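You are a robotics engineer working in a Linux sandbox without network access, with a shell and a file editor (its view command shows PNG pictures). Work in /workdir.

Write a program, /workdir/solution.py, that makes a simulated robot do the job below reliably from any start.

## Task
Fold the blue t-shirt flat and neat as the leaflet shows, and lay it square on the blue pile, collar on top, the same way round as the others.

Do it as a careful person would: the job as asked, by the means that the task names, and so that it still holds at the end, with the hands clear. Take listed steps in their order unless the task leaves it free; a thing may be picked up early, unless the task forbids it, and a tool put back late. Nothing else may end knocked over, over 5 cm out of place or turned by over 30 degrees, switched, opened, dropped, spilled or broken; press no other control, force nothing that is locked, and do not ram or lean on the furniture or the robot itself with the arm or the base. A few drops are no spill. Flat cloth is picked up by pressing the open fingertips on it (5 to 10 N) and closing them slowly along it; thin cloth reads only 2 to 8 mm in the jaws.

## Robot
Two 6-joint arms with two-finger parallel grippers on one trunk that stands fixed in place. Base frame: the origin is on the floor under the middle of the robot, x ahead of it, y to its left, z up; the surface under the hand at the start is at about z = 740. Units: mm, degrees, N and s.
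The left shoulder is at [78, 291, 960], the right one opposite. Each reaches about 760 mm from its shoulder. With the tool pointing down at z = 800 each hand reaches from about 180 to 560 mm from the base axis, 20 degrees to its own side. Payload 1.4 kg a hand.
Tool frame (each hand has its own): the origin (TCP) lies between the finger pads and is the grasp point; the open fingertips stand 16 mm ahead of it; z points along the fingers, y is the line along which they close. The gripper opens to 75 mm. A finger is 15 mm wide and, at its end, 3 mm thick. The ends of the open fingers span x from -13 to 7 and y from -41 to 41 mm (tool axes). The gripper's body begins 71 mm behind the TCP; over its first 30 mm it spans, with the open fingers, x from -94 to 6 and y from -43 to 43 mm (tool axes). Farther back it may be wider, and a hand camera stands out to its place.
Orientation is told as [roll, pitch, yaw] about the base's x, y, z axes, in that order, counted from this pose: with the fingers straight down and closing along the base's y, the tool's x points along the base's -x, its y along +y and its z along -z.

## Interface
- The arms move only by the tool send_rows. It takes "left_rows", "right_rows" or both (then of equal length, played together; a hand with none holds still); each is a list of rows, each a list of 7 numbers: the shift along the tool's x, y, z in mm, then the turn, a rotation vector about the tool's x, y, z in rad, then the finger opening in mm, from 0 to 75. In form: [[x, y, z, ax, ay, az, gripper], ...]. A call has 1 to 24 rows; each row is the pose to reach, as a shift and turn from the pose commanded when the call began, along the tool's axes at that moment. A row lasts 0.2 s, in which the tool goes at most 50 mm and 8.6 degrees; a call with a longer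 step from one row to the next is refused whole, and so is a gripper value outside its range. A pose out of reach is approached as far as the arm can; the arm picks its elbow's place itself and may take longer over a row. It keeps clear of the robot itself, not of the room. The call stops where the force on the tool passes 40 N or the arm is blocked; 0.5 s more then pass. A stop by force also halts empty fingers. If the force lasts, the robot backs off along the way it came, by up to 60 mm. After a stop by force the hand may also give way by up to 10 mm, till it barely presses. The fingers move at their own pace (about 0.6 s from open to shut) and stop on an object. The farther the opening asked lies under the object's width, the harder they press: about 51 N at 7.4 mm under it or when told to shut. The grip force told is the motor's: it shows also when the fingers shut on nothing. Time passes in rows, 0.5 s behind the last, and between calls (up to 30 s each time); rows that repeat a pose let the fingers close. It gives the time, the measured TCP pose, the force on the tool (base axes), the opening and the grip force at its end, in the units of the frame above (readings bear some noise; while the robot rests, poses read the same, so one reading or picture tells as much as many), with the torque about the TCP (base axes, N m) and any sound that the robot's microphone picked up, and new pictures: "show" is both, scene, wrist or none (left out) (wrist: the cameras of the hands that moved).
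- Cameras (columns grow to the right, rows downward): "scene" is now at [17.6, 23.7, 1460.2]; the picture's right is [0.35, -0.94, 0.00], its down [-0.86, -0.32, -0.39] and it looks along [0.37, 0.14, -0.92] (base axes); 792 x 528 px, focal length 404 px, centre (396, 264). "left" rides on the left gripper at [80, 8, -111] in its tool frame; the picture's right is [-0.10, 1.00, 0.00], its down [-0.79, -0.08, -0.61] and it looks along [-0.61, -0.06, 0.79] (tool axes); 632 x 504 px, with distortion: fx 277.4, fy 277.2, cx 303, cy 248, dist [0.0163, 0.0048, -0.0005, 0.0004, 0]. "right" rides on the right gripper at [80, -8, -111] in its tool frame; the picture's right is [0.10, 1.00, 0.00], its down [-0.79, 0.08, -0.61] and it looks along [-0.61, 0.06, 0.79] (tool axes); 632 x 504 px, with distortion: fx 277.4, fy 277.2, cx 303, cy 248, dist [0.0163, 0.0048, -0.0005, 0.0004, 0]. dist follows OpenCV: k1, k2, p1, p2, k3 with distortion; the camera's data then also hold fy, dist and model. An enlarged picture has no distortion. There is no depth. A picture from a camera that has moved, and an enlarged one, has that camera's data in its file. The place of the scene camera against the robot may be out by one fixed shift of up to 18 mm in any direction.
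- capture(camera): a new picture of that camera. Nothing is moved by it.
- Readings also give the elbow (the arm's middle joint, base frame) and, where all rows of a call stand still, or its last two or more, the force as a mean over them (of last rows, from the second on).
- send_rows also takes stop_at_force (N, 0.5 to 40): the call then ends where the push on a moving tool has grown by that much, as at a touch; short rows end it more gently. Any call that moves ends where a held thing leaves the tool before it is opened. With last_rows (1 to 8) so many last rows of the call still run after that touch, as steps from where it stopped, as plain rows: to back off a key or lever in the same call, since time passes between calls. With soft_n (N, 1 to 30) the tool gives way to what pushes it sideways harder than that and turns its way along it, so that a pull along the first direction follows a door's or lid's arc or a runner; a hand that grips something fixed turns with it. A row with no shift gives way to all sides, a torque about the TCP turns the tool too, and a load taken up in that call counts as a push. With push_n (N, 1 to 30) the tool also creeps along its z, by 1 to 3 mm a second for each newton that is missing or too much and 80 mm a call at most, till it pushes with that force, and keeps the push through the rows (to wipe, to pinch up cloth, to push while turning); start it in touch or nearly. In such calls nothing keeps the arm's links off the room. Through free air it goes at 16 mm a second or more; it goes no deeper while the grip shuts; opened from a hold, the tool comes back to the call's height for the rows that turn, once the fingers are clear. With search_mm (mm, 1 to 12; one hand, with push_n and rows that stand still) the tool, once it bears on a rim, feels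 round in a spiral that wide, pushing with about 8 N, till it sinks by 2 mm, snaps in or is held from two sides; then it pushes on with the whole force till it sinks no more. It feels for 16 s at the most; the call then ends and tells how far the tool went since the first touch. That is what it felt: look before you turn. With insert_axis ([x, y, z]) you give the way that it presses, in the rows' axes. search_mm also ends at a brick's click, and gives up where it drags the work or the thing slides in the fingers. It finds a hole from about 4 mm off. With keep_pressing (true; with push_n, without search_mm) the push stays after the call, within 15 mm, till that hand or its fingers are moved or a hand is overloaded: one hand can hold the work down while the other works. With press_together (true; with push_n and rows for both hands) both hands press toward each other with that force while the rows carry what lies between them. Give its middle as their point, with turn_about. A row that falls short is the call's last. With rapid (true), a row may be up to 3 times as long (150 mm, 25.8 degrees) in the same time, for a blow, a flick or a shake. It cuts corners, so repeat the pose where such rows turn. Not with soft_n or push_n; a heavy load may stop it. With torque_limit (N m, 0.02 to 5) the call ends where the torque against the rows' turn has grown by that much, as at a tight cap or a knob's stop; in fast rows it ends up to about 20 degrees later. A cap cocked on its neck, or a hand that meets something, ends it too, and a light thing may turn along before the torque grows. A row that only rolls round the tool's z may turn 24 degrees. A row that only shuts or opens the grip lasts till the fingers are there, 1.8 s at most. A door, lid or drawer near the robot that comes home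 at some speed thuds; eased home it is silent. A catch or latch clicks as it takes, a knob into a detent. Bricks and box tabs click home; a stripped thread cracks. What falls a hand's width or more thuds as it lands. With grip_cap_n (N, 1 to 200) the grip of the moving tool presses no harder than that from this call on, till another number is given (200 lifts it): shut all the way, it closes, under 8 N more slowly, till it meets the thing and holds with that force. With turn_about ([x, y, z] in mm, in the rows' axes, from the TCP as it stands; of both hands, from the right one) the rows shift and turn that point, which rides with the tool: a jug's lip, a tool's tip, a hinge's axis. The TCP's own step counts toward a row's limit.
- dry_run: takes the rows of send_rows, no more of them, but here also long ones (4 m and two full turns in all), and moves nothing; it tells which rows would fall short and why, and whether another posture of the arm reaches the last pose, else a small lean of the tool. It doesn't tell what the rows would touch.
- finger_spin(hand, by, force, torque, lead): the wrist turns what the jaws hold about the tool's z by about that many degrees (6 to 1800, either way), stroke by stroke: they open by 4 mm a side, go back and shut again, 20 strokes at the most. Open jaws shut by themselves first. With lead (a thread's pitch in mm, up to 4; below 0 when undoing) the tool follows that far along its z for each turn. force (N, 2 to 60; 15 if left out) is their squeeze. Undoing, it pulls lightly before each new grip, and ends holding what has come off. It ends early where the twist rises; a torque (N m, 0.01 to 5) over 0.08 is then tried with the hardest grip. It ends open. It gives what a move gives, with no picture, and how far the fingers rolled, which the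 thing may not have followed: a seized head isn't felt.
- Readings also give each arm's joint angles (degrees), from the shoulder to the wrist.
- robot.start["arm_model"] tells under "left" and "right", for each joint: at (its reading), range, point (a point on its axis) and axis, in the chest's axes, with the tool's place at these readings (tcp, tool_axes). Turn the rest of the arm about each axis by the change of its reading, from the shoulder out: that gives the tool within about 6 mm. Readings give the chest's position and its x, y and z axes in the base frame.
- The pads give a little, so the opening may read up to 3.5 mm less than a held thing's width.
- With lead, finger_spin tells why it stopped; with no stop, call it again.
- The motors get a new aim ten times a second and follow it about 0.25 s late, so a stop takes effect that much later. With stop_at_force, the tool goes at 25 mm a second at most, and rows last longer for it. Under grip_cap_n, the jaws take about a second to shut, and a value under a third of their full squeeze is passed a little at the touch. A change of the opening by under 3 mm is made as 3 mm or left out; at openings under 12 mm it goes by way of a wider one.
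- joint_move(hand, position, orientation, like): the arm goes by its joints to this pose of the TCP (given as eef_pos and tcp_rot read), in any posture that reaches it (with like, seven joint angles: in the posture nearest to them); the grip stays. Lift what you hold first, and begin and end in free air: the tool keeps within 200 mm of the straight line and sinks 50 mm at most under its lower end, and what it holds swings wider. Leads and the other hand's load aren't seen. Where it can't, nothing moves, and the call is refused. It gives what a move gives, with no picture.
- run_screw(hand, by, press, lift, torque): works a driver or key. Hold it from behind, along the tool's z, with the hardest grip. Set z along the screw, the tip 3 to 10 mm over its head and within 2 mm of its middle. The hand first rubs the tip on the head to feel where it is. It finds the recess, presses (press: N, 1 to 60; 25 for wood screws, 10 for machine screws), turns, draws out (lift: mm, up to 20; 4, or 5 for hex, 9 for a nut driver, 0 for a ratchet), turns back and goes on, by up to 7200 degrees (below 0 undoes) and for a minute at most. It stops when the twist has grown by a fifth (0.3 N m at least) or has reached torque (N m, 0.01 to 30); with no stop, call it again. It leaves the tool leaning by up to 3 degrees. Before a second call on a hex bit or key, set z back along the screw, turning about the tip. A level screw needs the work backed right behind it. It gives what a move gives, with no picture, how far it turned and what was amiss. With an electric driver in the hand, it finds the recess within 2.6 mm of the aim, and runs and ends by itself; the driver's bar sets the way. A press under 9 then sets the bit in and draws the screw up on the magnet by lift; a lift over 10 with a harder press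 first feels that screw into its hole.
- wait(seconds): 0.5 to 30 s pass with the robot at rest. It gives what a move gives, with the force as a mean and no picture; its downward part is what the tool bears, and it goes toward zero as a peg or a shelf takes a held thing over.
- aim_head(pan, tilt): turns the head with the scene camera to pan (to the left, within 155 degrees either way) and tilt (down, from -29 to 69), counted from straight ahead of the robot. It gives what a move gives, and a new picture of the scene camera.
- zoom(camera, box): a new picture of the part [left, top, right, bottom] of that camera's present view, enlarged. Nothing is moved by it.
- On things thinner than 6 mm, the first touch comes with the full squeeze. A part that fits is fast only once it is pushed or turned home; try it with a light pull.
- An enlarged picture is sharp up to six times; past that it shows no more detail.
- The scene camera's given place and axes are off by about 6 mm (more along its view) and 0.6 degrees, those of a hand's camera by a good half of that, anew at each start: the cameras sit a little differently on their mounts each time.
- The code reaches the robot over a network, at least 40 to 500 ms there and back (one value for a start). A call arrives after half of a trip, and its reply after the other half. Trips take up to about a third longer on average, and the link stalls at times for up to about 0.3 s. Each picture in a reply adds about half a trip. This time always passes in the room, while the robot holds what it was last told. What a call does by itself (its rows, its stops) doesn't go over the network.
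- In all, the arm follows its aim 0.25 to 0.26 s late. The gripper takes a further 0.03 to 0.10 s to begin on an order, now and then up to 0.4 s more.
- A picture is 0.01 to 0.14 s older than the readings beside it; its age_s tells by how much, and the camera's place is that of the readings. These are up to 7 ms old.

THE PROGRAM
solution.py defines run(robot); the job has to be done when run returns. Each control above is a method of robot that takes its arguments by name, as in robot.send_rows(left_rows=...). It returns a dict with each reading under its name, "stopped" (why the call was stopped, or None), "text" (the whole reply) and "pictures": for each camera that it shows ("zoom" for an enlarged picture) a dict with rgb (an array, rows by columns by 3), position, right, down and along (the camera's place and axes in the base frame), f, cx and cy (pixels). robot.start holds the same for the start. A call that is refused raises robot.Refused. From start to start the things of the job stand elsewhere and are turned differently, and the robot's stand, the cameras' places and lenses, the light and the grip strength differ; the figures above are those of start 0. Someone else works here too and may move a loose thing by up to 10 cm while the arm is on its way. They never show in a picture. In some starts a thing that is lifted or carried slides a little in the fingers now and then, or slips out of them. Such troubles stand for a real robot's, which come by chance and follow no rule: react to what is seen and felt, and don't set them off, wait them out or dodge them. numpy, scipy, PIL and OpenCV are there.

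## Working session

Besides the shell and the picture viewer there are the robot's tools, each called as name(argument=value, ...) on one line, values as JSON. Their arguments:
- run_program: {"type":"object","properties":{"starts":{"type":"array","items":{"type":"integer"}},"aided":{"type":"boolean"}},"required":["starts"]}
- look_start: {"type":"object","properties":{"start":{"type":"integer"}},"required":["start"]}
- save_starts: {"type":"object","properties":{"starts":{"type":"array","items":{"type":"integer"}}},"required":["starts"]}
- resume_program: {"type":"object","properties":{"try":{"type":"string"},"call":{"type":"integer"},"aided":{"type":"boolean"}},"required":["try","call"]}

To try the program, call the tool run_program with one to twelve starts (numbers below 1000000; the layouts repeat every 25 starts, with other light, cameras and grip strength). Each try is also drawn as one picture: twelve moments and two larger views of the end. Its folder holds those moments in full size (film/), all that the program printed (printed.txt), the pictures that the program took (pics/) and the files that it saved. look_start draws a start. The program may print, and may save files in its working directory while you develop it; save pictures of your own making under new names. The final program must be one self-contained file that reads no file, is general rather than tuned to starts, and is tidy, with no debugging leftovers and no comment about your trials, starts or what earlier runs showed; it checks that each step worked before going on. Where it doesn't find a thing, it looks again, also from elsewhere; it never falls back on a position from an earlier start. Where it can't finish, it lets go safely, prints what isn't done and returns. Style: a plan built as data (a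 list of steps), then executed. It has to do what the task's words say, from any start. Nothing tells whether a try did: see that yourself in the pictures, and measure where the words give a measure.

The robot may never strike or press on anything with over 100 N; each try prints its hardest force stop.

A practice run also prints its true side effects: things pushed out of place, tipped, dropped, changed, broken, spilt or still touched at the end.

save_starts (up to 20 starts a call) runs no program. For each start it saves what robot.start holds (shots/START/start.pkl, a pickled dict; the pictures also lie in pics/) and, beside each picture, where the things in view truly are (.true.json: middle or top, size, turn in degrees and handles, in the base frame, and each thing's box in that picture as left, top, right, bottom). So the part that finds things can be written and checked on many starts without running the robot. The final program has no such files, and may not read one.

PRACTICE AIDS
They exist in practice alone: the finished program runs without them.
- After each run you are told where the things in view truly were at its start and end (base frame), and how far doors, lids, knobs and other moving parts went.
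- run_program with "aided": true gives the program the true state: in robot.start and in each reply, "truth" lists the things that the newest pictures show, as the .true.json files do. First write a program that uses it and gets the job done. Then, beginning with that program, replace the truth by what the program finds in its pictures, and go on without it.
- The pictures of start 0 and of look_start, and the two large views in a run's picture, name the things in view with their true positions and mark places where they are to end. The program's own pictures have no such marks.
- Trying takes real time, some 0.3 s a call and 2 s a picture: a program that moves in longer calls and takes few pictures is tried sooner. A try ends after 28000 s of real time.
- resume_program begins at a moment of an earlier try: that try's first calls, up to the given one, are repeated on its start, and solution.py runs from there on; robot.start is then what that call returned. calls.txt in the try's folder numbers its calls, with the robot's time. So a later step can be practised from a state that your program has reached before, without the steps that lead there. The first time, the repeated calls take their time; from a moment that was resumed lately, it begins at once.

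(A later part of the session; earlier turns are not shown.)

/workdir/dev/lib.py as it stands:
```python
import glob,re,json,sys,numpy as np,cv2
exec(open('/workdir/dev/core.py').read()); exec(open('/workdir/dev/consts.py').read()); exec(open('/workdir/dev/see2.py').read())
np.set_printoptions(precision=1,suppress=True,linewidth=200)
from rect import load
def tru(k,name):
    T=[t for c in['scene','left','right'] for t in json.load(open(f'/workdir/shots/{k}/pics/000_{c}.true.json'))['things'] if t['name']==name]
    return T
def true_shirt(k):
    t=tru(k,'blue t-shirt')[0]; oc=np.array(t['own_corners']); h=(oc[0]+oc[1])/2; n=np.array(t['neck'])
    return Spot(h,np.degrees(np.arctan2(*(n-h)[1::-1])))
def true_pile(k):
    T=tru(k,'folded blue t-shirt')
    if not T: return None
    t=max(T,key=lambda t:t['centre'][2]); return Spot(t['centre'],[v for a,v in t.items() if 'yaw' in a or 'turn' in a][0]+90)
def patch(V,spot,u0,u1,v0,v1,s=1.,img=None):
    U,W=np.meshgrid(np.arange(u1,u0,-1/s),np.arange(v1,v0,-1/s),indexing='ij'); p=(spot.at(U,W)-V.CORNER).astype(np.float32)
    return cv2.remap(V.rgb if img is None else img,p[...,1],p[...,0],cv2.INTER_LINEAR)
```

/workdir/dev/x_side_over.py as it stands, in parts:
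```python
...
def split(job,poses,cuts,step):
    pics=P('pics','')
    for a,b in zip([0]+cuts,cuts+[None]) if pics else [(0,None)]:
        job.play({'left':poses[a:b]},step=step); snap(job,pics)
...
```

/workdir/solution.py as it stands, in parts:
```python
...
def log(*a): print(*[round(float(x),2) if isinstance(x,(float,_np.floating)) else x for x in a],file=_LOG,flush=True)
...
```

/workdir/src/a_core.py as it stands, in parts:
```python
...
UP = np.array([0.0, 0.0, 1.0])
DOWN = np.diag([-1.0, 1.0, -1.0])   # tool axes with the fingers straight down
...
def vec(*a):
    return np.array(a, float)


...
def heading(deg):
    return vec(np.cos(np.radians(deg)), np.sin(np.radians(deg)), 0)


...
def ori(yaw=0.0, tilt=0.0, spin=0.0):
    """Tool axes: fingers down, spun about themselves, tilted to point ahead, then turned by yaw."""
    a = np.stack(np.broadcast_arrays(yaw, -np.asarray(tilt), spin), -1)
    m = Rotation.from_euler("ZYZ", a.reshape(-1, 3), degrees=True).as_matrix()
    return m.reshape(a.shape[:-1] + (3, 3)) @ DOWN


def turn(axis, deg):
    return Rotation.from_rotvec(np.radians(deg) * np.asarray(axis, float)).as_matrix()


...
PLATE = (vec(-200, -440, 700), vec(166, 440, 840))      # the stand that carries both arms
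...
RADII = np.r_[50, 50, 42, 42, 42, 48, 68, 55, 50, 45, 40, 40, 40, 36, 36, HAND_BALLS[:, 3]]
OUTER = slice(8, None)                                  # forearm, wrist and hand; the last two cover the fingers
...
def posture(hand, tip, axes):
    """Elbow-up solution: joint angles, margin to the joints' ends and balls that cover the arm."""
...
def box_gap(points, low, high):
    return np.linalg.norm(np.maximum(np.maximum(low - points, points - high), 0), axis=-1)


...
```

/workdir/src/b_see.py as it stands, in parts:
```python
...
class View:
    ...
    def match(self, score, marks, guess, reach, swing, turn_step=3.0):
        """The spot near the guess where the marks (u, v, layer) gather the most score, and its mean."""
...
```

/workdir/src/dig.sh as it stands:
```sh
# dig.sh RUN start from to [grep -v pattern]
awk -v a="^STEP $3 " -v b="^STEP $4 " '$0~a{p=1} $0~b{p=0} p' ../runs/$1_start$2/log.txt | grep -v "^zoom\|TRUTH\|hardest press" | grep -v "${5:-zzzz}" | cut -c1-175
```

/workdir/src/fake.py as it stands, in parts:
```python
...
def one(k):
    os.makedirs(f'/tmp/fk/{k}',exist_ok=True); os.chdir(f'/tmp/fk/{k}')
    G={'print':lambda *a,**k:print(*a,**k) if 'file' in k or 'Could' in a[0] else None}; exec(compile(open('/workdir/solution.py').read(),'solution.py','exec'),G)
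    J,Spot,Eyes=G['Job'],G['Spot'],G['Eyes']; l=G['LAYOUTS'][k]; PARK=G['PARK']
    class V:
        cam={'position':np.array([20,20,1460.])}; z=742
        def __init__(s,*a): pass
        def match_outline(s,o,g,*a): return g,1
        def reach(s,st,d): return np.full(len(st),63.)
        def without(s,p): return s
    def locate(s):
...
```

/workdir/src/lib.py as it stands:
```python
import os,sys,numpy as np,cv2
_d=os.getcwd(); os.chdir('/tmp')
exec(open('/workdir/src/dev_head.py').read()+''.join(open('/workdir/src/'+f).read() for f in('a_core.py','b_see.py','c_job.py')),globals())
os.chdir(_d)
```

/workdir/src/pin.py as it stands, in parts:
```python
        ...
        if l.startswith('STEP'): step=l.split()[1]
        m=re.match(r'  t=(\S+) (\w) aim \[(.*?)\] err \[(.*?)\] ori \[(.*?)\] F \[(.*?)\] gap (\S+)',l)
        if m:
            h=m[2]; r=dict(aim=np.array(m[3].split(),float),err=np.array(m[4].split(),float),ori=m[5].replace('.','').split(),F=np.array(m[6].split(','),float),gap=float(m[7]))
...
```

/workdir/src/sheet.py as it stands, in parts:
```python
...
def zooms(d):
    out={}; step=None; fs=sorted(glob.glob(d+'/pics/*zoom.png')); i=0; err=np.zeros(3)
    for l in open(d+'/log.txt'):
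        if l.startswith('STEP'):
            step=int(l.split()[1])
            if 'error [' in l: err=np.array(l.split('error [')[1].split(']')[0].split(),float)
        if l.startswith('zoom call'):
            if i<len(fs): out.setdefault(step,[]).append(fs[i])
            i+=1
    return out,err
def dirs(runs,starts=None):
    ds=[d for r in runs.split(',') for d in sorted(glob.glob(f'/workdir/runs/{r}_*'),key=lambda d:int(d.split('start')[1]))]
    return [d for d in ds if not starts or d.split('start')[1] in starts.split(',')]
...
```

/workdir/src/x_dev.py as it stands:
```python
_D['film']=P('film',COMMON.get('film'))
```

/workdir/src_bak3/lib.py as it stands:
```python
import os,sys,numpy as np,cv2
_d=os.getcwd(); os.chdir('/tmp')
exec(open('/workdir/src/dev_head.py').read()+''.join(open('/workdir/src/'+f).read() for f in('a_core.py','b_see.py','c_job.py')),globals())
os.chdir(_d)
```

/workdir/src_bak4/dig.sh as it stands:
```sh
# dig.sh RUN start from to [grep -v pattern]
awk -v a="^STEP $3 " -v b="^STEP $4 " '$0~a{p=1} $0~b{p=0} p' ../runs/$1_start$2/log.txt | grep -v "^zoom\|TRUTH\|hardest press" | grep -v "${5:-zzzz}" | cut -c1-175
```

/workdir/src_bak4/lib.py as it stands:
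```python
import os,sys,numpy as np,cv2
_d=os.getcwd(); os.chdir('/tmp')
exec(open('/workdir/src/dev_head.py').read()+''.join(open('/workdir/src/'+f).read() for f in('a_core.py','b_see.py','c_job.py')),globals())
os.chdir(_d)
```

View /workdir/pics/m.png

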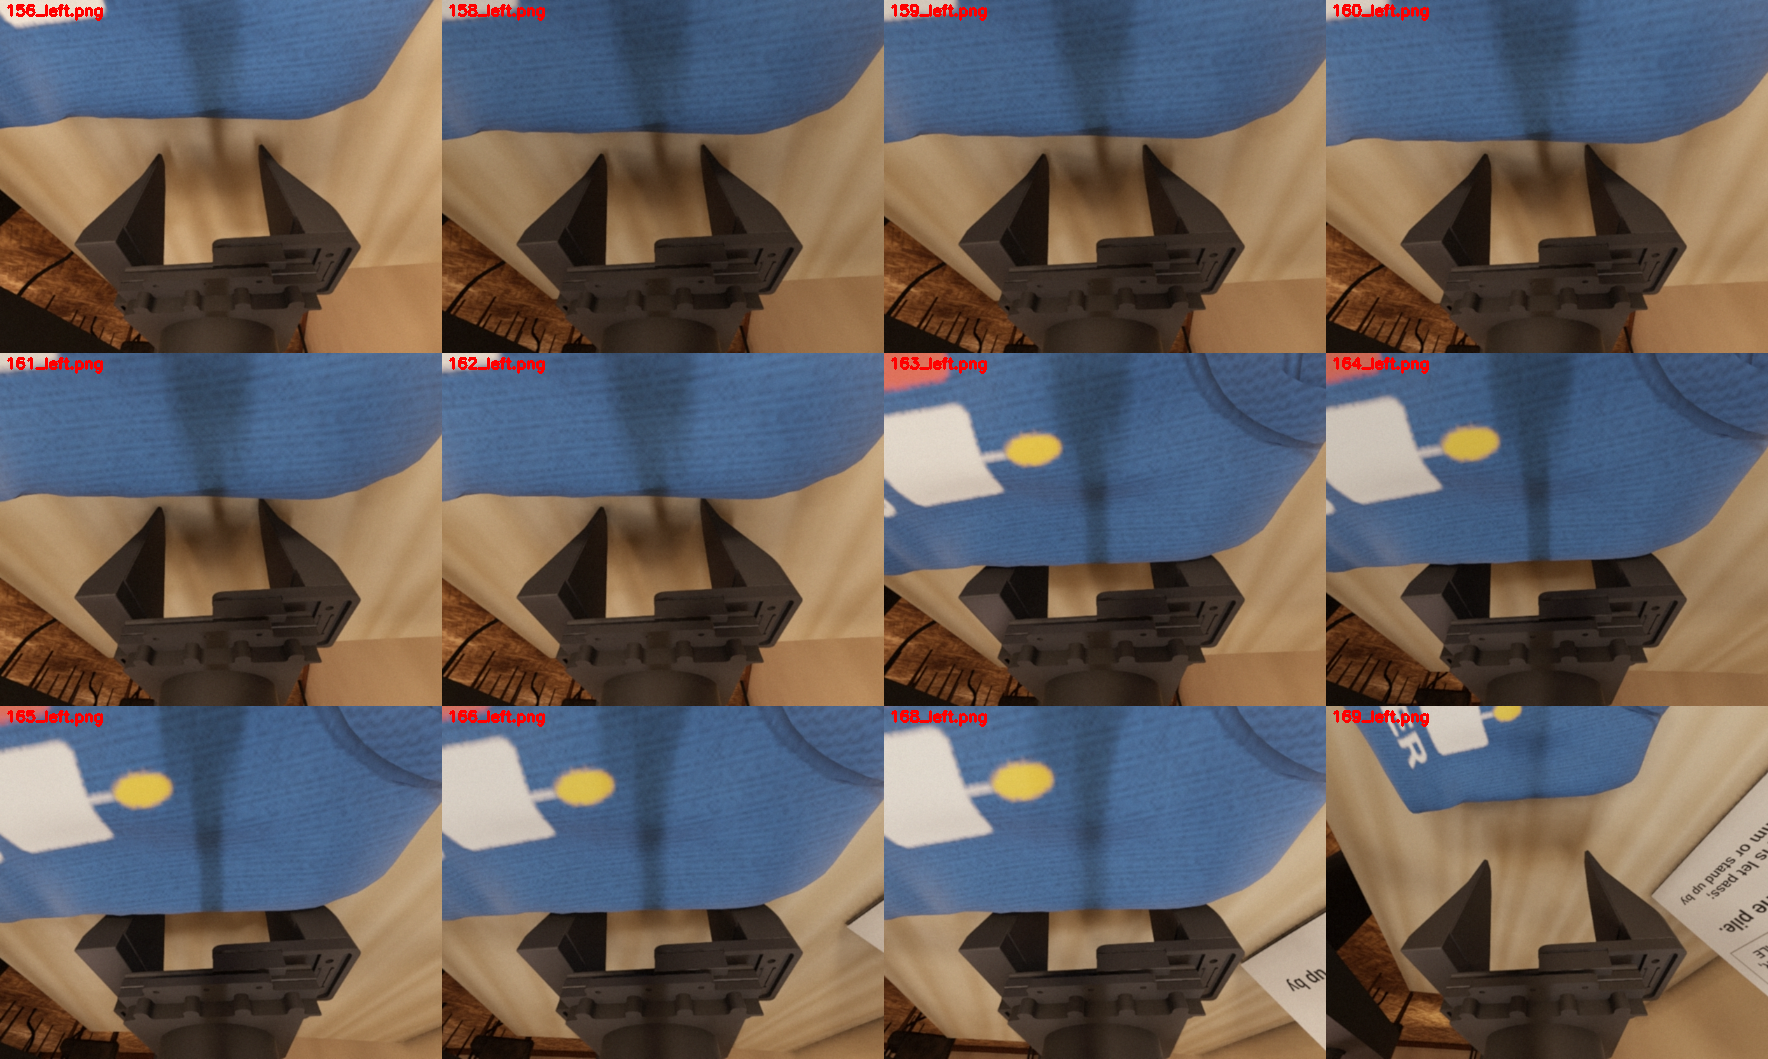

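```bash
cd /workdir/src && echo > x_dev.py && cat > sides.py <<'E'
"""sides.py RUNS: where the creases came out against where they were asked"""
import sys,re
from sheet import *
arr=lambda s:np.array(s.split(),float); R={}
for d in dirs(sys.argv[1]):
    L=open(d+'/log.txt').read(); src=open(d+'/solution.py').read()
    if 'STEP 5' not in L or 'STEP 2' not in L: continue
    S={int(s.split()[0]):s for s in L.split('STEP ')[1:]}
    if 'AGAIN' in S[2]+S[4]: continue
    first='left' if S[2].split('grip ')[1].startswith('left') else 'right'; second='left' if first=='right' else 'right'
    e=arr(re.findall(r'^half .*\[(.*)\]',S[3],re.M)[-1]); w=arr(re.findall(r'^strip .*\[(.*)\]',S[4],re.M)[-1])
    asked=re.findall(r'^folding (\S+) (\S+)',S[2]+S[4],re.M)
    if asked: c1,c2=[np.array(a,float) for a in asked[:2]]
    else:
        m=re.search(r'CREASES = {"sleeve": (\S+), "hem": (\S+)}',src); c1=np.array(m.groups(),float) if m else np.array([97,97.5])
        m=re.findall(r"creases {'sleeve': (\S+), 'hem': (\S+)}",S[3]); c2=np.array(m[-1],float) if m else c1
    e1=np.array([np.median(e[5:]),np.median(e[:3])]); e2=np.array([np.median(w[9:]),np.median(w[:5])])-e1
    o=lambda s:[arr(x)[:2].astype(int).tolist() for x in re.findall(r'sighted \w+ \[(.*)\]',s)[-2:]]
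    for n,side,b,s in((1,first,e1-c1,S[2]),(2,second,e2-c2,S[4])):
        R.setdefault((side,n),[]).append(b)
        if len(sys.argv)>2: print(side,n,d.split('/')[-1].replace('_start','/'),b.round().astype(int),o(s),'gap',re.findall(r'gap (\S+)\n',s.split('course')[0])[-2:],'MISS'*s.count('MISSED'))
for k in sorted(R): print(k,len(R[k]),'sleeve,hem bias',np.median(R[k],0).round(1),'sd',np.std(R[k],0).round(1))
E
python3 sides.py 037,040,041 v | sort
```

```text
left 1 037/104 [8 1] [[17, 1], [3, 15]] gap ['1.5', '3.0'] 
left 1 037/109 [-5  3] [[4, 5], [2, 9]] gap ['2.8', '2.8'] 
left 1 037/110 [-6 -4] [[3, 2], [-6, 10]] gap ['2.7', '3.4'] 
left 2 037/100 [-7  1] [[3, 5], [-2, 12]] gap ['3.4', '2.9'] 
left 2 037/107 [ 5 10] [[3, 5], [1, 8]] gap ['2.5', '2.2'] 
left 2 037/112 [0 6] [[3, 1], [-1, 9]] gap ['2.2', '5.0'] 
right 1 037/100 [11  2] [[6, -8], [-2, -7]] gap ['2.1', '5.5'] 
right 1 037/107 [-10 -20] [[-3, -2], [-9, -7]] gap ['3.4', '2.5'] 
right 1 037/112 [-2 -3] [[6, -5], [-2, -2]] gap ['2.5', '2.8'] 
right 2 037/104 [ 8 17] [[1, 3], [-11, -20]] gap ['1.9', '2.3'] 
right 2 037/109 [-4 -7] [[0, 0], [-2, -13]] gap ['2.6', '4.8'] 
right 2 037/110 [-2 -7] [[7, -4], [4, -3]] gap ['2.4', '3.1'] Traceback (most recent call last):
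  File "/workdir/src/sides.py", line 11, in <module>
    e=arr(re.findall(r'^half .*\[(.*)\]',S[3],re.M)[-1]); w=arr(re.findall(r'^strip .*\[(.*)\]',S[4],re.M)[-1])
          ~~~~~~~~~~~~~~~~~~~~~~~~~~~~~~~~~~~~~~~~~^^^^
IndexError: list index out of range
```

```bash
cd /workdir/src && sed -i "s/if 'AGAIN' in S\[2\]+S\[4\]: continue/if 'AGAIN' in S[2]+S[4] or 'strip' not in S[4]: continue/" sides.py && python3 sides.py 037,040,041 v | sort
```

```text
('left', 1) 11 sleeve,hem bias [-12.  -1.] sd [9.  8.5]
('left', 2) 18 sleeve,hem bias [-7.5 -2.5] sd [8.7 8.7]
('right', 1) 18 sleeve,hem bias [-3. -2.] sd [7.3 9.1]
('right', 2) 11 sleeve,hem bias [-4. -2.] sd [7.4 9.9]
left 1 037/104 [8 1] [[17, 1], [3, 15]] gap ['1.5', '3.0'] 
left 1 037/109 [-5  3] [[4, 5], [2, 9]] gap ['2.8', '2.8'] 
left 1 037/110 [-6 -4] [[3, 2], [-6, 10]] gap ['2.7', '3.4'] 
left 1 040/103 [-8 -7] [[4, 18], [-3, -10]] gap ['2.9', '2.4'] 
left 1 040/119 [-19  -1] [[1, -2], [14, 14]] gap ['2.6', '2.2'] 
left 1 040/120 [-20 -16] [[8, 4], [0, 7]] gap ['2.9', '4.0'] 
left 1 041/128 [-18 -26] [[-1, 18], [13, -16]] gap ['2.3', '2.3'] 
left 1 041/129 [3 3] [[9, 0], [1, 11]] gap ['2.6', '4.2'] 
left 1 041/140 [-14   0] [[9, -4], [-12, 25]] gap ['2.9', '3.8'] 
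left 1 041/144 [-20  -5] [[9, 2], [-4, 21]] gap ['33.8', '2.6'] MISSMISS
left 1 041/145 [-12  -1] [[2, 3], [-3, 0]] gap ['33.8', '2.1'] MISS
left 2 037/100 [-7  1] [[3, 5], [-2, 12]] gap ['3.4', '2.9'] 
left 2 037/107 [ 5 10] [[3, 5], [1, 8]] gap ['2.5', '2.2'] 
left 2 037/112 [0 6] [[3, 1], [-1, 9]] gap ['2.2', '5.0'] 
left 2 037/124 [-8  2] [[6, 1], [-2, 14]] gap ['2.3', '4.3'] 
left 2 040/102 [ -7 -20] [[13, 4], [13, 15]] gap ['1.9', '3.4'] 
left 2 040/107 [-14   5] [[4, 6], [0, 7]] gap ['33.9', '2.5'] MISS
left 2 040/108 [-6 -2] [[8, 2], [24, 1]] gap ['2.7', '3.5'] 
left 2 040/112 [-8 -2] [[4, 2], [0, 10]] gap ['2.2', '3.1'] 
left 2 040/113 [-8 -7] [[4, 5], [24, -1]] gap ['2.9', '2.3'] 
left 2 040/117 [5 4] [[8, 7], [4, 15]] gap ['2.5', '3.9'] 
left 2 040/122 [-8 -7] [[10, -2], [10, -2]] gap ['2.4', '2.9'] 
left 2 041/127 [-4 11] [[10, -2], [-3, 12]] gap ['2.5', '2.2'] 
left 2 041/132 [-18  -3] [[1, 1], [-5, 5]] gap ['34.3', '4.8'] MISSMISS
left 2 041/133 [-10  -4] [[3, 5], [18, 4]] gap ['2.2', '2.8'] 
left 2 041/137 [-9 -6] [[6, 1], [1, 11]] gap ['2.0', '3.3'] 
left 2 041/142 [-25 -14] [[4, 0], [-5, 11]] gap ['34.0', '2.0'] MISSMISS
left 2 041/148 [-30 -21] [[1, -4], [-1, 1]] gap ['33.7', '2.0'] MISSMISS
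left 2 041/149 [-8 -4] [[6, -1], [-2, 11]] gap ['3.6', '3.2'] 
right 1 037/100 [11  2] [[6, -8], [-2, -7]] gap ['2.1', '5.5'] 
right 1 037/107 [-10 -20] [[-3, -2], [-9, -7]] gap ['3.4', '2.5'] 
right 1 037/112 [-2 -3] [[6, -5], [-2, -2]] gap ['2.5', '2.8'] 
right 1 037/124 [10 -2] [[9, -3], [-2, -7]] gap ['2.3', '3.1'] 
right 1 040/102 [-17 -12] [[5, -3], [-2, -9]] gap ['3.1', '2.5'] 
right 1 040/107 [-6 -7] [[0, -4], [-8, -7]] gap ['2.5', '2.2'] 
right 1 040/108 [-2  7] [[0, -11], [-8, 7]] gap ['33.9', '2.7'] MISS
right 1 040/112 [-4  4] [[5, -5], [-4, -2]] gap ['33.9', '2.5'] MISS
right 1 040/113 [-12  -5] [[-1, -3], [-7, -5]] gap ['3.2', '2.0'] 
right 1 040/117 [-6 -2] [[5, -3], [-3, -8]] gap ['2.8', '5.3'] 
right 1 040/122 [-10 -13] [[7, -2], [4, 5]] gap ['2.6', '4.8'] 
right 1 041/127 [-4  2] [[-4, -9], [-14, -12]] gap ['2.2', '4.2'] 
right 1 041/132 [2 7] [[-14, -12], [-17, -5]] gap ['3.6', '1.9'] 
right 1 041/133 [ 2 11] [[1, -12], [-7, 3]] gap ['33.6', '2.8'] MISS
right 1 041/137 [ 4 11] [[6, -4], [-1, -2]] gap ['33.3', '2.0'] MISS
right 1 041/142 [-2 -2] [[-2, -8], [-6, -10]] gap ['2.0', '3.1'] 
right 1 041/148 [ 8 12] [[-8, -14], [0, 2]] gap ['3.4', '5.1'] 
right 1 041/149 [ -4 -14] [[11, -5], [-3, -12]] gap ['2.5', '4.3'] 
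right 2 037/104 [ 8 17] [[1, 3], [-11, -20]] gap ['1.9', '2.3'] 
right 2 037/109 [-4 -7] [[0, 0], [-2, -13]] gap ['2.6', '4.8'] 
right 2 037/110 [-2 -7] [[7, -4], [4, -3]] gap ['2.4', '3.1'] 
right 2 040/103 [-11  -1] [[6, 4], [9, 0]] gap ['2.6', '4.1'] 
right 2 040/119 [  2 -15] [[15, -5], [2, -4]] gap ['2.6', '2.9'] 
right 2 040/120 [-18  -2] [[1, 1], [-5, -6]] gap ['33.7', '2.4'] MISS
right 2 041/128 [-16 -19] [[3, 4], [8, 6]] gap ['3.0', '3.2'] 
right 2 041/129 [-8 10] [[5, 4], [-12, -20]] gap ['2.6', '2.6'] 
right 2 041/140 [-3 -1] [[14, -10], [-4, -12]] gap ['2.3', '3.2'] 
right 2 041/144 [ 0 -5] [[20, -4], [5, -1]] gap ['2.8', '3.7'] 
right 2 041/145 [-9  6] [[3, 2], [-5, -10]] gap ['2.3', '2.1'] 
```

```bash
cd /workdir/src && for s in 148 142; do awk '/^STEP 3/{p=1} /^STEP 5/{p=0} p' ../runs/041_start$s/log.txt | grep "TRUTH c" | cut -c1-190;  bash dig.sh 041 $s 4 5 "^course" | cut -c1-125 | awk '/ l aim/ || !/t=/ || /gap [0-9]\./' ; done
```

```text
  TRUTH c [420.0, 38.0, 744.0] own [[194.0, -54.0, 757.0], [185.0, 171.0, 742.0], [526.0, 267.0, 741.0], [521.0, 45.0, 756.0]] top 761.0 neck [624.0, 19.0, 742.0] corners [[185.0, 171.0, 742
  TRUTH c [401.0, 10.0, 748.0] own [[175.0, -40.0, 757.0], [186.0, 80.0, 765.0], [517.0, -58.0, 767.0], [499.0, 59.0, 754.0]] top 773.0 neck [600.0, 37.0, 742.0] corners [[173.0, 92.0, 746.0
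STEP 4 fold the second side and sleeve in call 32 t 63.3
grip left [509.1 249.1 740. ] off 0.0 yaw 2.86 tilt 20.0 gap None room 42
grip right [204.1 140.8 740. ] off -20.0 yaw -17.14 tilt -15.0 gap 46 room 6
grip left [509.1 249.1 740. ] off 0.0 yaw 2.86 tilt 5.0 gap 47 room 14
  t=68.8 l aim [508.4 264.1 794. ] err [-1.2  0.9 -0.4] ori [ 3.  5. -3.] F [-2.4, 0.2, 0.7] gap 74.8
  t=70.0 l aim [508.4 264.1 762.6] err [0.6 0.9 0.5] ori [ 3.  5. -3.] F [0.7, 0.5, 0.9] gap 74.8
sighted left [-1. -5.  0.] 0.6 h 3
sighted right [-2.  1.  0.] 0.67 h 3
  t=71.7 l aim [507.4 259.1 750.2] err [0.8 0.8 1.4] ori [ 3.  5. -3.] F [-0.7, -0.4, -0.5] gap 30.3
  t=72.7 l aim [507.4 259.1 747.2] err [-0.1  0.6  0.5] ori [ 3.  5. -3.] F [-0.2, 0.7, 1.0] gap 30.3
  t=74.3 l aim [507.4 259.1 744.2] err [-0.   0.8  1.3] ori [ 3.  5. -3.] F [0.4, 0.1, 0.1] gap 30.3
  t=75.3 l aim [507.4 259.1 741.2] err [-0.8  0.7  0.3] ori [ 3.  5. -3.] F [-0.3, 0.2, 1.0] gap 30.3
  t=76.3 l aim [507.4 259.1 738.2] err [-0.7  0.8  2.3] ori [ 3.  5. -3.] F [-0.2, -1.2, 3.8] gap 30.3
  t=77.3 l aim [507.4 259.1 736.7] err [-0.8  0.8  3.5] ori [ 3.  5. -3.] F [-1.0, 1.1, 5.8] gap 30.3
sighted left [ 1. -4.  0.] 0.58 h -0.21
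sighted right [-1.  1.  0.] 0.66 h 2.67
  t=79.9 l aim [508.1 244.1 735.9] err [-1.4  5.1  4.3] ori [ 3.  5. -2.] F [0.8, 1.7, 9.8] gap 3.1
  t=79.9 r aim [202.1 141.8 739.3] err [-1.4  8.5  6.1] ori [-18. -17.  -1.] F [1.2, 1.3, 5.4] gap 1.7
MISSED ['right']
  t=90.2 r aim [203.1 141.8 736.5] err [-2.8 12.7  8.4] ori [-19. -17.  -5.] F [2.0, 2.2, 8.9] gap 1.4
MISSED ['right']
  t=102.3 r aim [203.1 141.8 733.4] err [-3.  12.3 11.2] ori [-17. -18.   2.] F [2.6, 2.1, 8.6] gap 2.0
  t=108.0 l aim [517.9  22.4 818.6] err [-3.   1.5 -0.3] ori [  5.  15. -15.] F [-1.3, 1.7, 0.3] gap 3.1
  t=108.0 r aim [203.8  80.  780.2] err [-0.9 -0.3 -1.6] ori [-17.  -4.   3.] F [0.1, 1.6, 0.0] gap 2.0
  t=110.4 l aim [519.9 -16.5 754.4] err [-2.3  2.1  0.3] ori [  6.  18. -19.] F [-0.2, 0.7, 0.9] gap 3.1
  t=110.4 r aim [204.5  67.3 759.2] err [ 0.9 -0.8 -0. ] ori [-17.  -1.   4.] F [0.6, 0.0, 1.0] gap 2.0
  t=112.2 l aim [521.1 -41.4 758.2] err [-1.4 -0.1 -0.1] ori [  6.  19. -20.] F [-2.4, 1.6, 0.3] gap 24.1
  t=113.7 l aim [521.1 -41.4 813.2] err [-1.9  0.7 -2.8] ori [  6.  19. -19.] F [-1.9, 1.6, -0.3] gap 24.1
  t=118.4 l aim [130. 520. 965.] err [ 2.8  1.7 -1. ] ori [60.  0.  0.] F [0.7, 1.3, 0.3] gap 24.1
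half Spot((163.6,-2.1),3.5) 0.66 [92.5 90.5 89.5 88.5 88.5 86.5 82.5 81.5 77.5]
strip Spot((165.0,2.3),2.1) length 420.18 off 19.87 0.82 [179. 179. 178. 178. 178. 178. 178. 177. 175. 173. 170. 171. 171. 17
  TRUTH c [487.0, -4.0, 744.0] own [[262.0, -68.0, 756.0], [258.0, 139.0, 742.0], [607.0, 220.0, 742.0], [603.0, -2.0, 754.0]] top 761.0 neck [687.0, -35.0, 742.0] corners [[258.0, 139.0, 74
  TRUTH c [476.0, -28.0, 747.0] own [[252.0, -55.0, 756.0], [248.0, 7.0, 757.0], [594.0, -89.0, 761.0], [593.0, 13.0, 753.0]] top 771.0 neck [675.0, -17.0, 742.0] corners [[250.0, 70.0, 745.
STEP 4 fold the second side and sleeve in call 22 t 40.4
grip left [587.2 198.1 740. ] off 0.0 yaw -0.1 tilt 20.0 gap None room 42
grip right [277.  105.6 740. ] off -15.0 yaw -15.1 tilt -5.0 gap 63 room 6
grip left [587.2 198.1 740. ] off 0.0 yaw -0.1 tilt 20.0 gap 63 room 12
  t=45.5 l aim [587.2 213.1 794. ] err [1.1 2.6 0.6] ori [ 1. 20. -3.] F [-2.7, 0.9, 0.4] gap 75.1
  t=46.5 l aim [587.2 213.1 764.4] err [1.  1.  0.3] ori [ 1. 20. -3.] F [0.2, 0.5, 1.3] gap 75.1
sighted left [4. 0. 0.] 0.69 h 3
sighted right [-4. 11.  0.] 0.69 h 3
  t=47.9 l aim [591.2 213.1 752. ] err [1.  0.2 1.1] ori [ 1. 20. -3.] F [0.7, 0.3, 0.7] gap 29.9
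  t=48.7 l aim [591.2 213.1 748.5] err [1.3 0.7 0.8] ori [ 1. 20. -3.] F [-0.2, 0.0, 0.3] gap 29.9
  t=49.5 l aim [591.2 213.1 745. ] err [ 1.  -0.2  1.3] ori [ 1. 20. -3.] F [-1.2, -0.3, 1.1] gap 29.9
  t=50.3 l aim [591.2 213.1 741.5] err [0.9 0.1 3.4] ori [ 1. 20. -3.] F [-1.5, -0.7, 4.5] gap 29.9
  t=51.1 l aim [591.2 213.1 739.7] err [ 0.9 -0.   5.1] ori [ 1. 20. -3.] F [0.1, 0.3, 8.5] gap 29.6
sighted left [4. 0. 0.] 0.67 h 2.61
sighted right [-5. 11.  0.] 0.7 h 6.17
  t=53.6 l aim [591.2 198.1 738.9] err [3.1 3.4 6.2] ori [ 0. 21. -2.] F [-2.1, 1.3, 6.0] gap 2.7
  t=53.6 r aim [273.  116.6 740.2] err [ 1.9 10.7  6.1] ori [-16.  -6.  -1.] F [2.2, 2.9, 7.6] gap 1.7
MISSED ['right']
  t=60.5 r aim [272.  116.6 740.7] err [ 0.8 10.4  5.8] ori [-16.  -6.  -5.] F [2.0, 3.3, 8.0] gap 0.0
MISSED ['right']
  t=69.0 r aim [272.  116.6 735.9] err [-0.7 11.5  9.8] ori [-15.  -6.   3.] F [1.4, 1.1, 11.7] gap 2.0
  t=74.5 l aim [594.1 -18.7 823.2] err [-1.9  0.9  0. ] ori [  6.  30. -16.] F [-1.6, 1.5, 0.0] gap 2.7
  t=74.5 r aim [271.2  64.9 781.6] err [ 0.6 -0.1 -1.5] ori [-14.  -8.  10.] F [1.8, 1.1, -0.4] gap 2.0
  t=76.7 l aim [594.  -56.4 759. ] err [-1.3 -0.4  0.8] ori [  9.  34. -22.] F [2.2, -0.8, 2.2] gap 2.7
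  t=76.7 r aim [271.2  54.1 760.6] err [ 1.9 -0.7  0.9] ori [-14.  -8.  14.] F [0.3, -0.7, 0.8] gap 2.0
  t=78.3 l aim [594.  -81.4 762.7] err [0.3 0.1 0.7] ori [ 10.  34. -22.] F [-2.5, 2.2, 1.0] gap 23.8
  t=79.7 l aim [594.  -81.4 817.7] err [1.2 0.1 0.8] ori [  9.  34. -21.] F [-2.7, 2.4, -0.5] gap 23.8
  t=84.6 l aim [130. 520. 965.] err [ 0.6  2.1 -0.8] ori [60. -0.  1.] F [0.7, 1.3, -0.5] gap 23.8
half Spot((246.7,-18.6),-1.3) 0.74 [87.5 87.5 87.5 84.5 84.5 83.5 83.5 81.5 81.5]
strip Spot((246.1,-19.6),-1.6) length 422.9 off 20.09 0.86 [177. 179. 178. 178. 176. 175. 174. 173. 173. 171. 171. 171. 170. 
```

```bash
cd /workdir/runs && python3 - <<'E'
import glob,re
for d in sorted(glob.glob('03[4-9]*')+glob.glob('04*')):
    try: L=open(d+'/log.txt').read()
    except: continue
    for seg in L.split('STEP ')[1:]:
        if not re.match(r'\d+ fold the (first|second)',seg): continue
        pre=seg.split('course')[0]; lines=pre.split('\n'); g={'l':[],'r':[]}
        for l in lines:
            m=re.match(r'  t=\S+ (\w) aim.*err \[(.*?)\].* gap (\S+)',l)
            if m and float(m[3])<12: g[m[1]].append((float(m[3]),round(float(m[2].split()[1]))))
        far=seg.split('grip ')[1][0] if 'grip ' in seg else '?'
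        post=re.findall(r'  t=\S+ (\w) aim.* gap (\S+)',seg.split('course',1)[-1].split('half')[0]); held={h:[float(x) for k,x in post if k==h and float(x)<12][-1:] for h in 'lr'}
        if any(x[0]<1.85 for v in g.values() for x in v): print(d,seg[:1],'far',far,g,held)
E
```

```text
034_start1 4 far r {'l': [(0.9, -7)], 'r': [(1.9, -4)]} {'l': [0.0], 'r': [1.9]}
034_start15 2 far l {'l': [(1.9, 1)], 'r': [(0.8, 6)]} {'l': [1.9], 'r': [0.5]}
034_start2 2 far r {'l': [(4.4, -7)], 'r': [(1.5, -4)]} {'l': [4.4], 'r': [1.1]}
034_start22 2 far r {'l': [(1.1, -7)], 'r': [(2.2, -3)]} {'l': [1.0], 'r': [1.9]}
034_start7 4 far l {'l': [(2.2, 2)], 'r': [(1.8, 7)]} {'l': [1.8], 'r': [1.8]}
034_start8 2 far r {'l': [(4.4, -6)], 'r': [(0.0, -1), (0.0, -2), (2.2, -3)]} {'l': [4.0], 'r': [2.2]}
034_start8 4 far l {'l': [(1.6, 6)], 'r': [(0.0, 2), (0.0, 2), (0.6, 9), (0.6, 3), (0.0, 10), (0.0, 2)]} {'l': [1.6], 'r': [0.0]}
036_start1 2 far r {'l': [(0.3, -10), (0.3, -1), (2.5, -10)], 'r': [(2.2, -6)]} {'l': [2.5], 'r': [1.9]}
036_start11 2 far r {'l': [(0.0, -8), (0.0, -1), (3.1, -9)], 'r': [(2.6, -5)]} {'l': [3.1], 'r': [2.6]}
036_start2 4 far l {'l': [(2.0, 5)], 'r': [(1.8, 9)]} {'l': [2.0], 'r': [1.8]}
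036_start22 2 far r {'l': [(0.6, -7), (0.7, 0), (4.1, -8)], 'r': [(3.1, -4)]} {'l': [4.0], 'r': [2.8]}
036_start3 2 far l {'l': [(2.6, 2)], 'r': [(0.0, 6), (0.0, 1), (0.0, 8), (0.0, -1), (0.0, 8), (0.0, 0)]} {'l': [2.6], 'r': [0.0]}
036_start8 2 far r {'l': [(4.4, -6)], 'r': [(1.6, -2)]} {'l': [4.2], 'r': [1.6]}
036_start8 4 far l {'l': [(1.6, 1)], 'r': [(1.2, 7), (0.0, 0), (2.8, 8)]} {'l': [1.2], 'r': [2.8]}
037_start103 2 far l {'l': [(2.9, 3)], 'r': [(0.0, 8), (0.5, 9), (1.2, 9)]} {'l': [2.9], 'r': [0.0]}
037_start104 2 far l {'l': [(1.5, 2)], 'r': [(3.0, 6)]} {'l': [1.5], 'r': [3.0]}
037_start108 4 far l {'l': [(2.0, 6)], 'r': [(0.4, 6), (0.0, 6), (0.0, 7)]} {'l': [], 'r': []}
037_start115 4 far r {'l': [(0.0, 12), (1.9, 3)], 'r': [(1.9, -2)]} {'l': [1.9], 'r': [1.9]}
037_start122 2 far r {'l': [(1.4, -6)], 'r': [(2.6, -3)]} {'l': [0.0], 'r': [2.6]}
038_start108 4 far l {'l': [(4.3, 4), (0.4, 5), (4.7, 6), (2.0, 6)], 'r': [(3.9, 4), (0.0, 4), (5.1, 6), (0.0, 7), (5.1, 7), (1.6, 9)]} {'l': [2.0], 'r': [1.6]}
040_start107 4 far l {'l': [(2.5, 4)], 'r': [(0.0, 8), (2.5, 9)]} {'l': [2.5], 'r': [2.5]}
040_start108 2 far r {'l': [(0.0, -7), (2.7, -7)], 'r': [(2.3, -2)]} {'l': [2.7], 'r': [2.0]}
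040_start112 2 far r {'l': [(0.0, -10), (2.5, -11)], 'r': [(3.1, -2)]} {'l': [1.1], 'r': [3.1]}
040_start120 4 far r {'l': [(1.8, -8), (2.4, -2)], 'r': [(2.2, -4)]} {'l': [2.4], 'r': [2.0]}
041_start132 4 far l {'l': [(2.9, 3)], 'r': [(0.0, 10), (1.2, 13), (4.8, 11)]} {'l': [2.9], 'r': [4.8]}
041_start133 2 far r {'l': [(0.8, -9), (2.8, -13)], 'r': [(2.2, -1)]} {'l': [2.8], 'r': [1.8]}
041_start137 2 far r {'l': [(0.7, -8), (2.0, -12)], 'r': [(2.0, -1)]} {'l': [2.0], 'r': [2.0]}
041_start142 4 far l {'l': [(2.7, 3)], 'r': [(1.7, 11), (0.0, 10), (2.0, 12)]} {'l': [2.7], 'r': [2.0]}
041_start144 2 far l {'l': [(2.6, 3)], 'r': [(1.3, 7), (0.0, 7), (2.6, 13)]} {'l': [2.6], 'r': [2.5]}
041_start145 2 far l {'l': [(2.6, 4)], 'r': [(1.8, 10), (2.1, 9)]} {'l': [2.6], 'r': [2.1]}
041_start148 4 far l {'l': [(3.1, 5)], 'r': [(1.7, 8), (1.4, 13), (2.0, 12)]} {'l': [3.1], 'r': [2.0]}
```

```bash
cd /workdir/runs && python3 - <<'E'
import glob,re,numpy as np
TR=r'TRUTH c (\[.*?\]) own (\[\[.*?\]\]) top (\S+) neck (\[.*?\]) corners (.*)'
for d in sorted(glob.glob('040*')+glob.glob('041*')):
    L=open(d+'/log.txt').read(); S={int(s.split()[0]):s for s in L.split('STEP ')[1:]}
    if 5 not in S or 'TRUTH c' not in S[4] or 'AGAIN' in S[4]+S[2]: continue
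    t3,t4=re.findall(TR,S[3])[-1],re.findall(TR,S[4])[-1]; side=S[4].split('grip ')[1][0]; s=1 if side=='l' else -1
    o3,o4=np.array(eval(t3[1])),np.array(eval(t4[1])); n3,n4=np.array(eval(t3[3])),np.array(eval(t4[3]))
    k=0 if side=='l' else 1; c=2 if side=='l' else 3
    aims=[np.array(x.split(),float) for x in re.findall(r'  t=\S+ '+side+r' aim \[(.*?)\].*gap [0-9]\.',S[4])]
    print(d[-3:],side,'neck',((n4-n3)[:2]*[1,s]).astype(int),'other hem',((o4-o3)[k,:2]*[1,s]).astype(int),'cuff moved',((o4-o3)[c,:2]*[1,s]).astype(int),'hand moved',((aims[-1]-aims[0])[:2]*[1,s]).astype(int),'MISS'*S[4].count('MISSED'))
E
```

```text
102 l neck [-15  23] other hem [-7 -9] cuff moved [   2 -265] hand moved [   0 -252] 
103 r neck [-7 10] other hem [-3  5] cuff moved [ -20 -304] hand moved [  -2 -253] 
107 l neck [-10  17] other hem [-3  3] cuff moved [   4 -275] hand moved [   0 -253] MISS
108 l neck [0 8] other hem [ 0 10] cuff moved [   0 -281] hand moved [   0 -252] 
112 l neck [0 8] other hem [-2 12] cuff moved [   0 -287] hand moved [   6 -255] 
113 l neck [-10  15] other hem [-3 12] cuff moved [  -1 -283] hand moved [  -4 -252] 
117 l neck [-3  6] other hem [-3 14] cuff moved [  -9 -278] hand moved [  -6 -255] 
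119 r neck [-13  13] other hem [-6 17] cuff moved [  -8 -281] hand moved [  -7 -255] 
120 r neck [-10  22] other hem [-2 -4] cuff moved [ -11 -296] hand moved [  -2 -254] MISS
122 l neck [-1 10] other hem [-1  7] cuff moved [  14 -288] hand moved [  14 -254] 
127 l neck [-10  21] other hem [-3 -4] cuff moved [   2 -274] hand moved [   6 -251] 
128 r neck [-8 11] other hem [-5 11] cuff moved [ -26 -291] hand moved [  -2 -233] 
129 r neck [-6 22] other hem [ 1 -2] cuff moved [  -2 -289] hand moved [   3 -259] 
132 l neck [-15  17] other hem [-8  4] cuff moved [   0 -283] hand moved [   0 -259] MISSMISS
133 l neck [-1 10] other hem [0 7] cuff moved [   2 -288] hand moved [   7 -257] 
137 l neck [-1  9] other hem [1 3] cuff moved [  10 -300] hand moved [   9 -261] 
140 r neck [-6 15] other hem [-1  0] cuff moved [  -8 -266] hand moved [ -12 -238] 
142 l neck [-12  18] other hem [-10  13] cuff moved [ -13 -309] hand moved [   2 -254] MISSMISS
144 r neck [-6 -4] other hem [-2  9] cuff moved [  -3 -257] hand moved [  -4 -232] 
145 r neck [-7 12] other hem [-1  6] cuff moved [  -5 -277] hand moved [   0 -242] 
148 l neck [-24  18] other hem [-19  14] cuff moved [  -9 -325] hand moved [  11 -260] MISSMISS
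149 l neck [-5 18] other hem [-6  2] cuff moved [  -7 -279] hand moved [  -4 -250] 
```

```bash
cd /workdir/src && cat > /tmp/t8.py <<'E'
import sys; sys.path.insert(0,'/workdir/src')
from lib import *
def parts(hand,tip,axes):
    q, margin, balls = posture(hand, tip, axes)
    outer, radii = balls[..., OUTER, :], RADII[OUTER]
    g=box_gap(outer, *PLATE) - radii
    return q.round(), 'joint',round(3*(margin.min()-3)), 'plate',round(g.min() - 12), int(g.argmin())-7
ax=turn(np.cross(heading(-94),UP),3)@ori(-4,-10)
for x in (214,227,235,244):
    for y,z in ((121,736),(121,765),(80,780),(45,760)):
        print(x,y,z,*parts('right',vec(x,y,z),ax))
E
python3 /tmp/t8.py; grep -h "^course [lr]" ../runs/041_start1{27,29,32,33,40,44,45,48,49}/log.txt | awk '{$1=$2="";print}' | sed 's/room.*//' | sort | uniq -c | sort -nr | head -30
```

```text
214 121 736 [62. 64. 61. 61.  8. 65.] joint 62 plate 3 0
214 121 765 [62. 61. 60. 65.  8. 65.] joint 59 plate 32 0
214 80 780 [59. 51. 76. 60.  8. 63.] joint 75 plate 39 11
214 45 760 [57. 47. 89. 52.  7. 60.] joint 100 plate 27 0
227 121 736 [60. 66. 58. 63.  8. 64.] joint 57 plate 3 0
227 121 765 [60. 63. 56. 67.  8. 64.] joint 53 plate 32 0
227 80 780 [58. 53. 73. 61.  7. 61.] joint 71 plate 47 0
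227 45 760 [55. 49. 86. 53.  7. 59.] joint 96 plate 27 0
235 121 736 [59. 67. 55. 65.  8. 63.] joint 53 plate 3 0
235 121 765 [59. 65. 54. 69.  8. 63.] joint 49 plate 32 0
235 80 780 [57. 54. 71. 63.  7. 61.] joint 67 plate 47 0
235 45 760 [54. 50. 84. 54.  7. 58.] joint 93 plate 27 0
244 121 736 [59. 69. 52. 66.  7. 62.] joint 48 plate 3 0
244 121 765 [59. 66. 51. 71.  7. 62.] joint 43 plate 32 0
244 80 780 [56. 55. 69. 64.  7. 60.] joint 64 plate 47 0
244 45 760 [53. 51. 82. 55.  7. 57.] joint 89 plate 27 0
    169   [0. 0. 0.] 
     43   [ 0. -15. 0.] 
     11   [-15. -15. 0.] 
     10   [-15. 0. 0.] 
      9   [ 15. -15. 0.] 
      7   [15. 0. 0.] 
      3   [30. 0. 0.] 
      3   [ 15. -15. -15.] 
      1   [-30. -15. 0.] 
      1   [-15. -15. 15.] 
      1   [-15. -15. -15.] 
      1   [ 30. -15. 0.] 
      1   [ 15. 0. -30.] 
      1   [ 0. 15. 0.] 
      1   [ 0. 0. 30.] 
```

```bash
cd /workdir/src && cat > /tmp/t9.py <<'E'
import sys,re,glob; sys.path.insert(0,'/workdir/src')
from lib import *
def own(hand,tip,axes):
    q, margin, balls = posture(hand, tip, axes)
    g=np.linalg.norm(balls[:4,None]-balls[None,11:],axis=-1)-RADII[:4,None]-RADII[11:]; i,j=np.unravel_index(g.argmin(),g.shape)
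    p=box_gap(balls[8:], *PLATE) - RADII[8:]
    return round(g.min()),i,j+11,'plate',round(p.min()),p.argmin()+8,q.round()
rows=[]
for d in sorted(glob.glob('/workdir/runs/03[4-9]*')+glob.glob('/workdir/runs/04*')):
    if not os.path.exists(d+'/log.txt'): continue
    L=open(d+'/log.txt').read().split('\n')
    for k,l in enumerate(L):
        m=re.match(r'  t=\S+ (\w) aim \[(.*?)\] err \[(.*?)\] ori \[(.*?)\]',l)
        if not m: continue
        tip=np.array(m[2].split(),float)+np.array(m[3].split(),float); e=np.array(m[4].split(),float)
        if tip[0]>330 or abs(tip[1])>500: continue
        axes=Rotation.from_euler('ZYX',e*[1,-1,1],degrees=True).as_matrix()@DOWN; h={'l':'left','r':'right'}[m[1]]
        bad=any(h+' hand out of reach' in x and "robot's body" in x for x in L[k+1:k+4])
        r=own(h,tip,axes)
        if r[0]<45 or bad: rows.append((r[0],d[-12:],h,tip.round(),e,*r[1:],'BODY'*bad))
for r in sorted(rows,key=lambda r:r[0])[:14]+[r for r in rows if r[-1]]: print(*r)
E
python3 /tmp/t9.py
```

```text
31 040_start102 left [214. 220. 809.] [-93.  19.  11.] 1 24 plate 22 21 [-27. -28. 163.  27. -12.  62.] 
34 040_start102 left [218. 219. 808.] [-93.  20.  11.] 1 24 plate 22 21 [-26. -27. 163.  26. -14.  63.] 
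34 040_start102 left [218. 219. 808.] [-93.  20.  11.] 1 24 plate 22 21 [-26. -27. 163.  26. -14.  63.] 
36 040_start102 left [214. 218. 862.] [-93.  19.  11.] 1 17 plate 60 26 [-28. -35. 153.  44. -12.  61.] 
43 041_start128 left [230. 213. 861.] [-78.  15.   8.] 1 15 plate 71 26 [-32. -25. 147.  41.  -5.  45.] 
76 041_start140 right [236. -59. 790.] [92. 30. -7.] 3 11 plate 19 22 [ 50.   5. 147.  -0.  14. -36.] BODY
79 041_start140 right [235. -59. 803.] [92. 30. -7.] 3 11 plate 27 22 [ 51.   2. 146.   4.  14. -36.] BODY
79 041_start144 left [244. 277. 751.] [-113.    0.  -10.] 3 11 plate 25 19 [-21.  15. 146.  29.   0.  92.] BODY
80 041_start144 left [247. 282. 750.] [-112.    1.  -10.] 3 11 plate 29 19 [-19.  15. 146.  29.  -0.  93.] BODY
193 041_start144 left [293.  27. 747.] [-81.  -0. -10.] 3 15 plate 94 21 [-49.  46.  92.  47.  -8.  32.] BODY
200 s/036_start7 left [177. -30. 808.] [ 36. -19.  15.] 3 11 plate 21 26 [-54.  40.  96.  60. -18. -85.] BODY
234 037_start119 right [202. 103. 755.] [169.  35.   0.] 3 11 plate 10 25 [  62.   54.   77.   61.   33. -111.] BODY
234 037_start119 right [202. 103. 755.] [169.  35.   0.] 3 11 plate 10 25 [  62.   54.   77.   61.   33. -111.] BODY
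235 037_start119 right [202. 103. 760.] [170.  35.   0.] 3 11 plate 12 25 [  62.   53.   76.   63.   33. -112.] BODY
200 s/036_start7 left [177. -30. 808.] [ 36. -19.  15.] 3 11 plate 21 26 [-54.  40.  96.  60. -18. -85.] BODY
235 037_start119 right [202. 103. 760.] [170.  35.   0.] 3 11 plate 12 25 [  62.   53.   76.   63.   33. -112.] BODY
234 037_start119 right [202. 103. 755.] [169.  35.   0.] 3 11 plate 10 25 [  62.   54.   77.   61.   33. -111.] BODY
234 037_start119 right [202. 103. 755.] [169.  35.   0.] 3 11 plate 10 25 [  62.   54.   77.   61.   33. -111.] BODY
279 040_start104 left [ 229. -165.  762.] [-158.   20.   -7.] 3 11 plate 18 25 [-68.  75.  31.  82. -20.  93.] BODY
276 040_start104 left [ 230. -166.  762.] [-158.   20.   -6.] 3 11 plate 18 25 [-68.  72.  36.  78. -20.  93.] BODY
277 040_start104 left [ 230. -166.  762.] [-158.   20.   -6.] 3 11 plate 18 25 [-68.  72.  36.  78. -20.  93.] BODY
277 040_start104 left [ 230. -166.  762.] [-158.   20.   -6.] 3 11 plate 18 25 [-68.  72.  36.  78. -20.  93.] BODY
277 040_start104 left [ 230. -166.  762.] [-158.   20.   -6.] 3 11 plate 18 25 [-68.  72.  36.  78. -20.  93.] BODY
276 040_start104 left [ 230. -166.  762.] [-158.   20.   -6.] 3 11 plate 18 25 [-68.  72.  36.  78. -20.  93.] BODY
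276 040_start104 left [ 230. -166.  762.] [-158.   20.   -6.] 3 11 plate 18 25 [-68.  72.  36.  78. -20.  93.] BODY
276 040_start104 left [ 230. -166.  762.] [-158.   20.   -6.] 3 11 plate 18 25 [-68.  72.  36.  78. -20.  93.] BODY
276 040_start104 left [ 230. -166.  762.] [-158.   20.   -6.] 3 11 plate 18 25 [-68.  72.  36.  78. -20.  93.] BODY
276 040_start104 left [ 230. -166.  762.] [-158.   20.   -6.] 3 11 plate 18 25 [-68.  72.  36.  78. -20.  93.] BODY
276 040_start104 left [ 230. -166.  762.] [-158.   20.   -6.] 3 11 plate 18 25 [-68.  72.  36.  78. -20.  93.] BODY
276 040_start104 left [ 230. -166.  762.] [-158.   20.   -6.] 3 11 plate 18 25 [-68.  72.  36.  78. -20.  93.] BODY
276 040_start104 left [ 230. -166.  762.] [-158.   20.   -6.] 3 11 plate 18 25 [-68.  72.  36.  78. -20.  93.] BODY
276 040_start104 left [ 230. -166.  762.] [-158.   20.   -6.] 3 11 plate 18 25 [-68.  72.  36.  78. -20.  93.] BODY
276 040_start104 left [ 230. -166.  762.] [-158.   20.   -6.] 3 11 plate 18 25 [-68.  72.  36.  78. -20.  93.] BODY
279 040_start115 left [ 229. -165.  764.] [-158.   20.   -7.] 3 11 plate 19 25 [-68.  75.  31.  82. -20.  93.] BODY
278 040_start115 left [ 229. -165.  761.] [-158.   20.   -7.] 3 11 plate 18 25 [-68.  74.  32.  81. -20.  93.] BODY
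278 040_start115 left [ 229. -164.  761.] [-158.   20.   -7.] 3 11 plate 17 25 [-68.  74.  33.  81. -20.  93.] BODY
278 040_start115 left [ 229. -165.  761.] [-158.   20.   -7.] 3 11 plate 17 25 [-68.  74.  32.  81. -20.  93.] BODY
278 040_start115 left [ 229. -165.  761.] [-158.   20.   -7.] 3 11 plate 17 25 [-68.  74.  32.  81. -20.  93.] BODY
278 040_start115 left [ 229. -165.  761.] [-158.   20.   -7.] 3 11 plate 17 25 [-68.  74.  32.  81. -20.  93.] BODY
278 040_start115 left [ 229. -165.  761.] [-158.   20.   -7.] 3 11 plate 17 25 [-68.  74.  32.  81. -20.  93.] BODY
278 040_start115 left [ 229. -165.  761.] [-158.   20.   -7.] 3 11 plate 17 25 [-68.  74.  32.  81. -20.  93.] BODY
278 040_start115 left [ 229. -165.  761.] [-158.   20.   -7.] 3 11 plate 17 25 [-68.  74.  32.  81. -20.  93.] BODY
278 040_start115 left [ 229. -165.  761.] [-158.   20.   -7.] 3 11 plate 17 25 [-68.  74.  32.  81. -20.  93.] BODY
278 040_start115 left [ 229. -165.  761.] [-158.   20.   -7.] 3 11 plate 17 25 [-68.  74.  32.  81. -20.  93.] BODY
278 040_start115 left [ 229. -165.  761.] [-158.   20.   -7.] 3 11 plate 17 25 [-68.  74.  32.  81. -20.  93.] BODY
278 040_start115 left [ 229. -165.  761.] [-158.   20.   -7.] 3 11 plate 17 25 [-68.  74.  32.  81. -20.  93.] BODY
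278 040_start115 left [ 229. -165.  761.] [-158.   20.   -7.] 3 11 plate 17 25 [-68.  74.  32.  81. -20.  93.] BODY
278 040_start115 left [ 229. -165.  761.] [-158.   20.   -7.] 3 11 plate 17 25 [-68.  74.  32.  81. -20.  93.] BODY
278 040_start115 left [ 229. -165.  761.] [-158.   20.   -7.] 3 11 plate 17 25 [-68.  74.  32.  81. -20.  93.] BODY
278 040_start115 left [ 229. -165.  761.] [-158.   20.   -7.] 3 11 plate 17 25 [-68.  74.  32.  81. -20.  93.] BODY
79 041_start140 right [235. -59. 803.] [92. 30. -7.] 3 11 plate 27 22 [ 51.   2. 146.   4.  14. -36.] BODY
76 041_start140 right [236. -59. 790.] [92. 30. -7.] 3 11 plate 19 22 [ 50.   5. 147.  -0.  14. -36.] BODY
193 041_start144 left [293.  27. 747.] [-81.  -0. -10.] 3 15 plate 94 21 [-49.  46.  92.  47.  -8.  32.] BODY
80 041_start144 left [247. 282. 750.] [-112.    1.  -10.] 3 11 plate 29 19 [-19.  15. 146.  29.  -0.  93.] BODY
79 041_start144 left [244. 277. 751.] [-113.    0.  -10.] 3 11 plate 25 19 [-21.  15. 146.  29.   0.  92.] BODY
```

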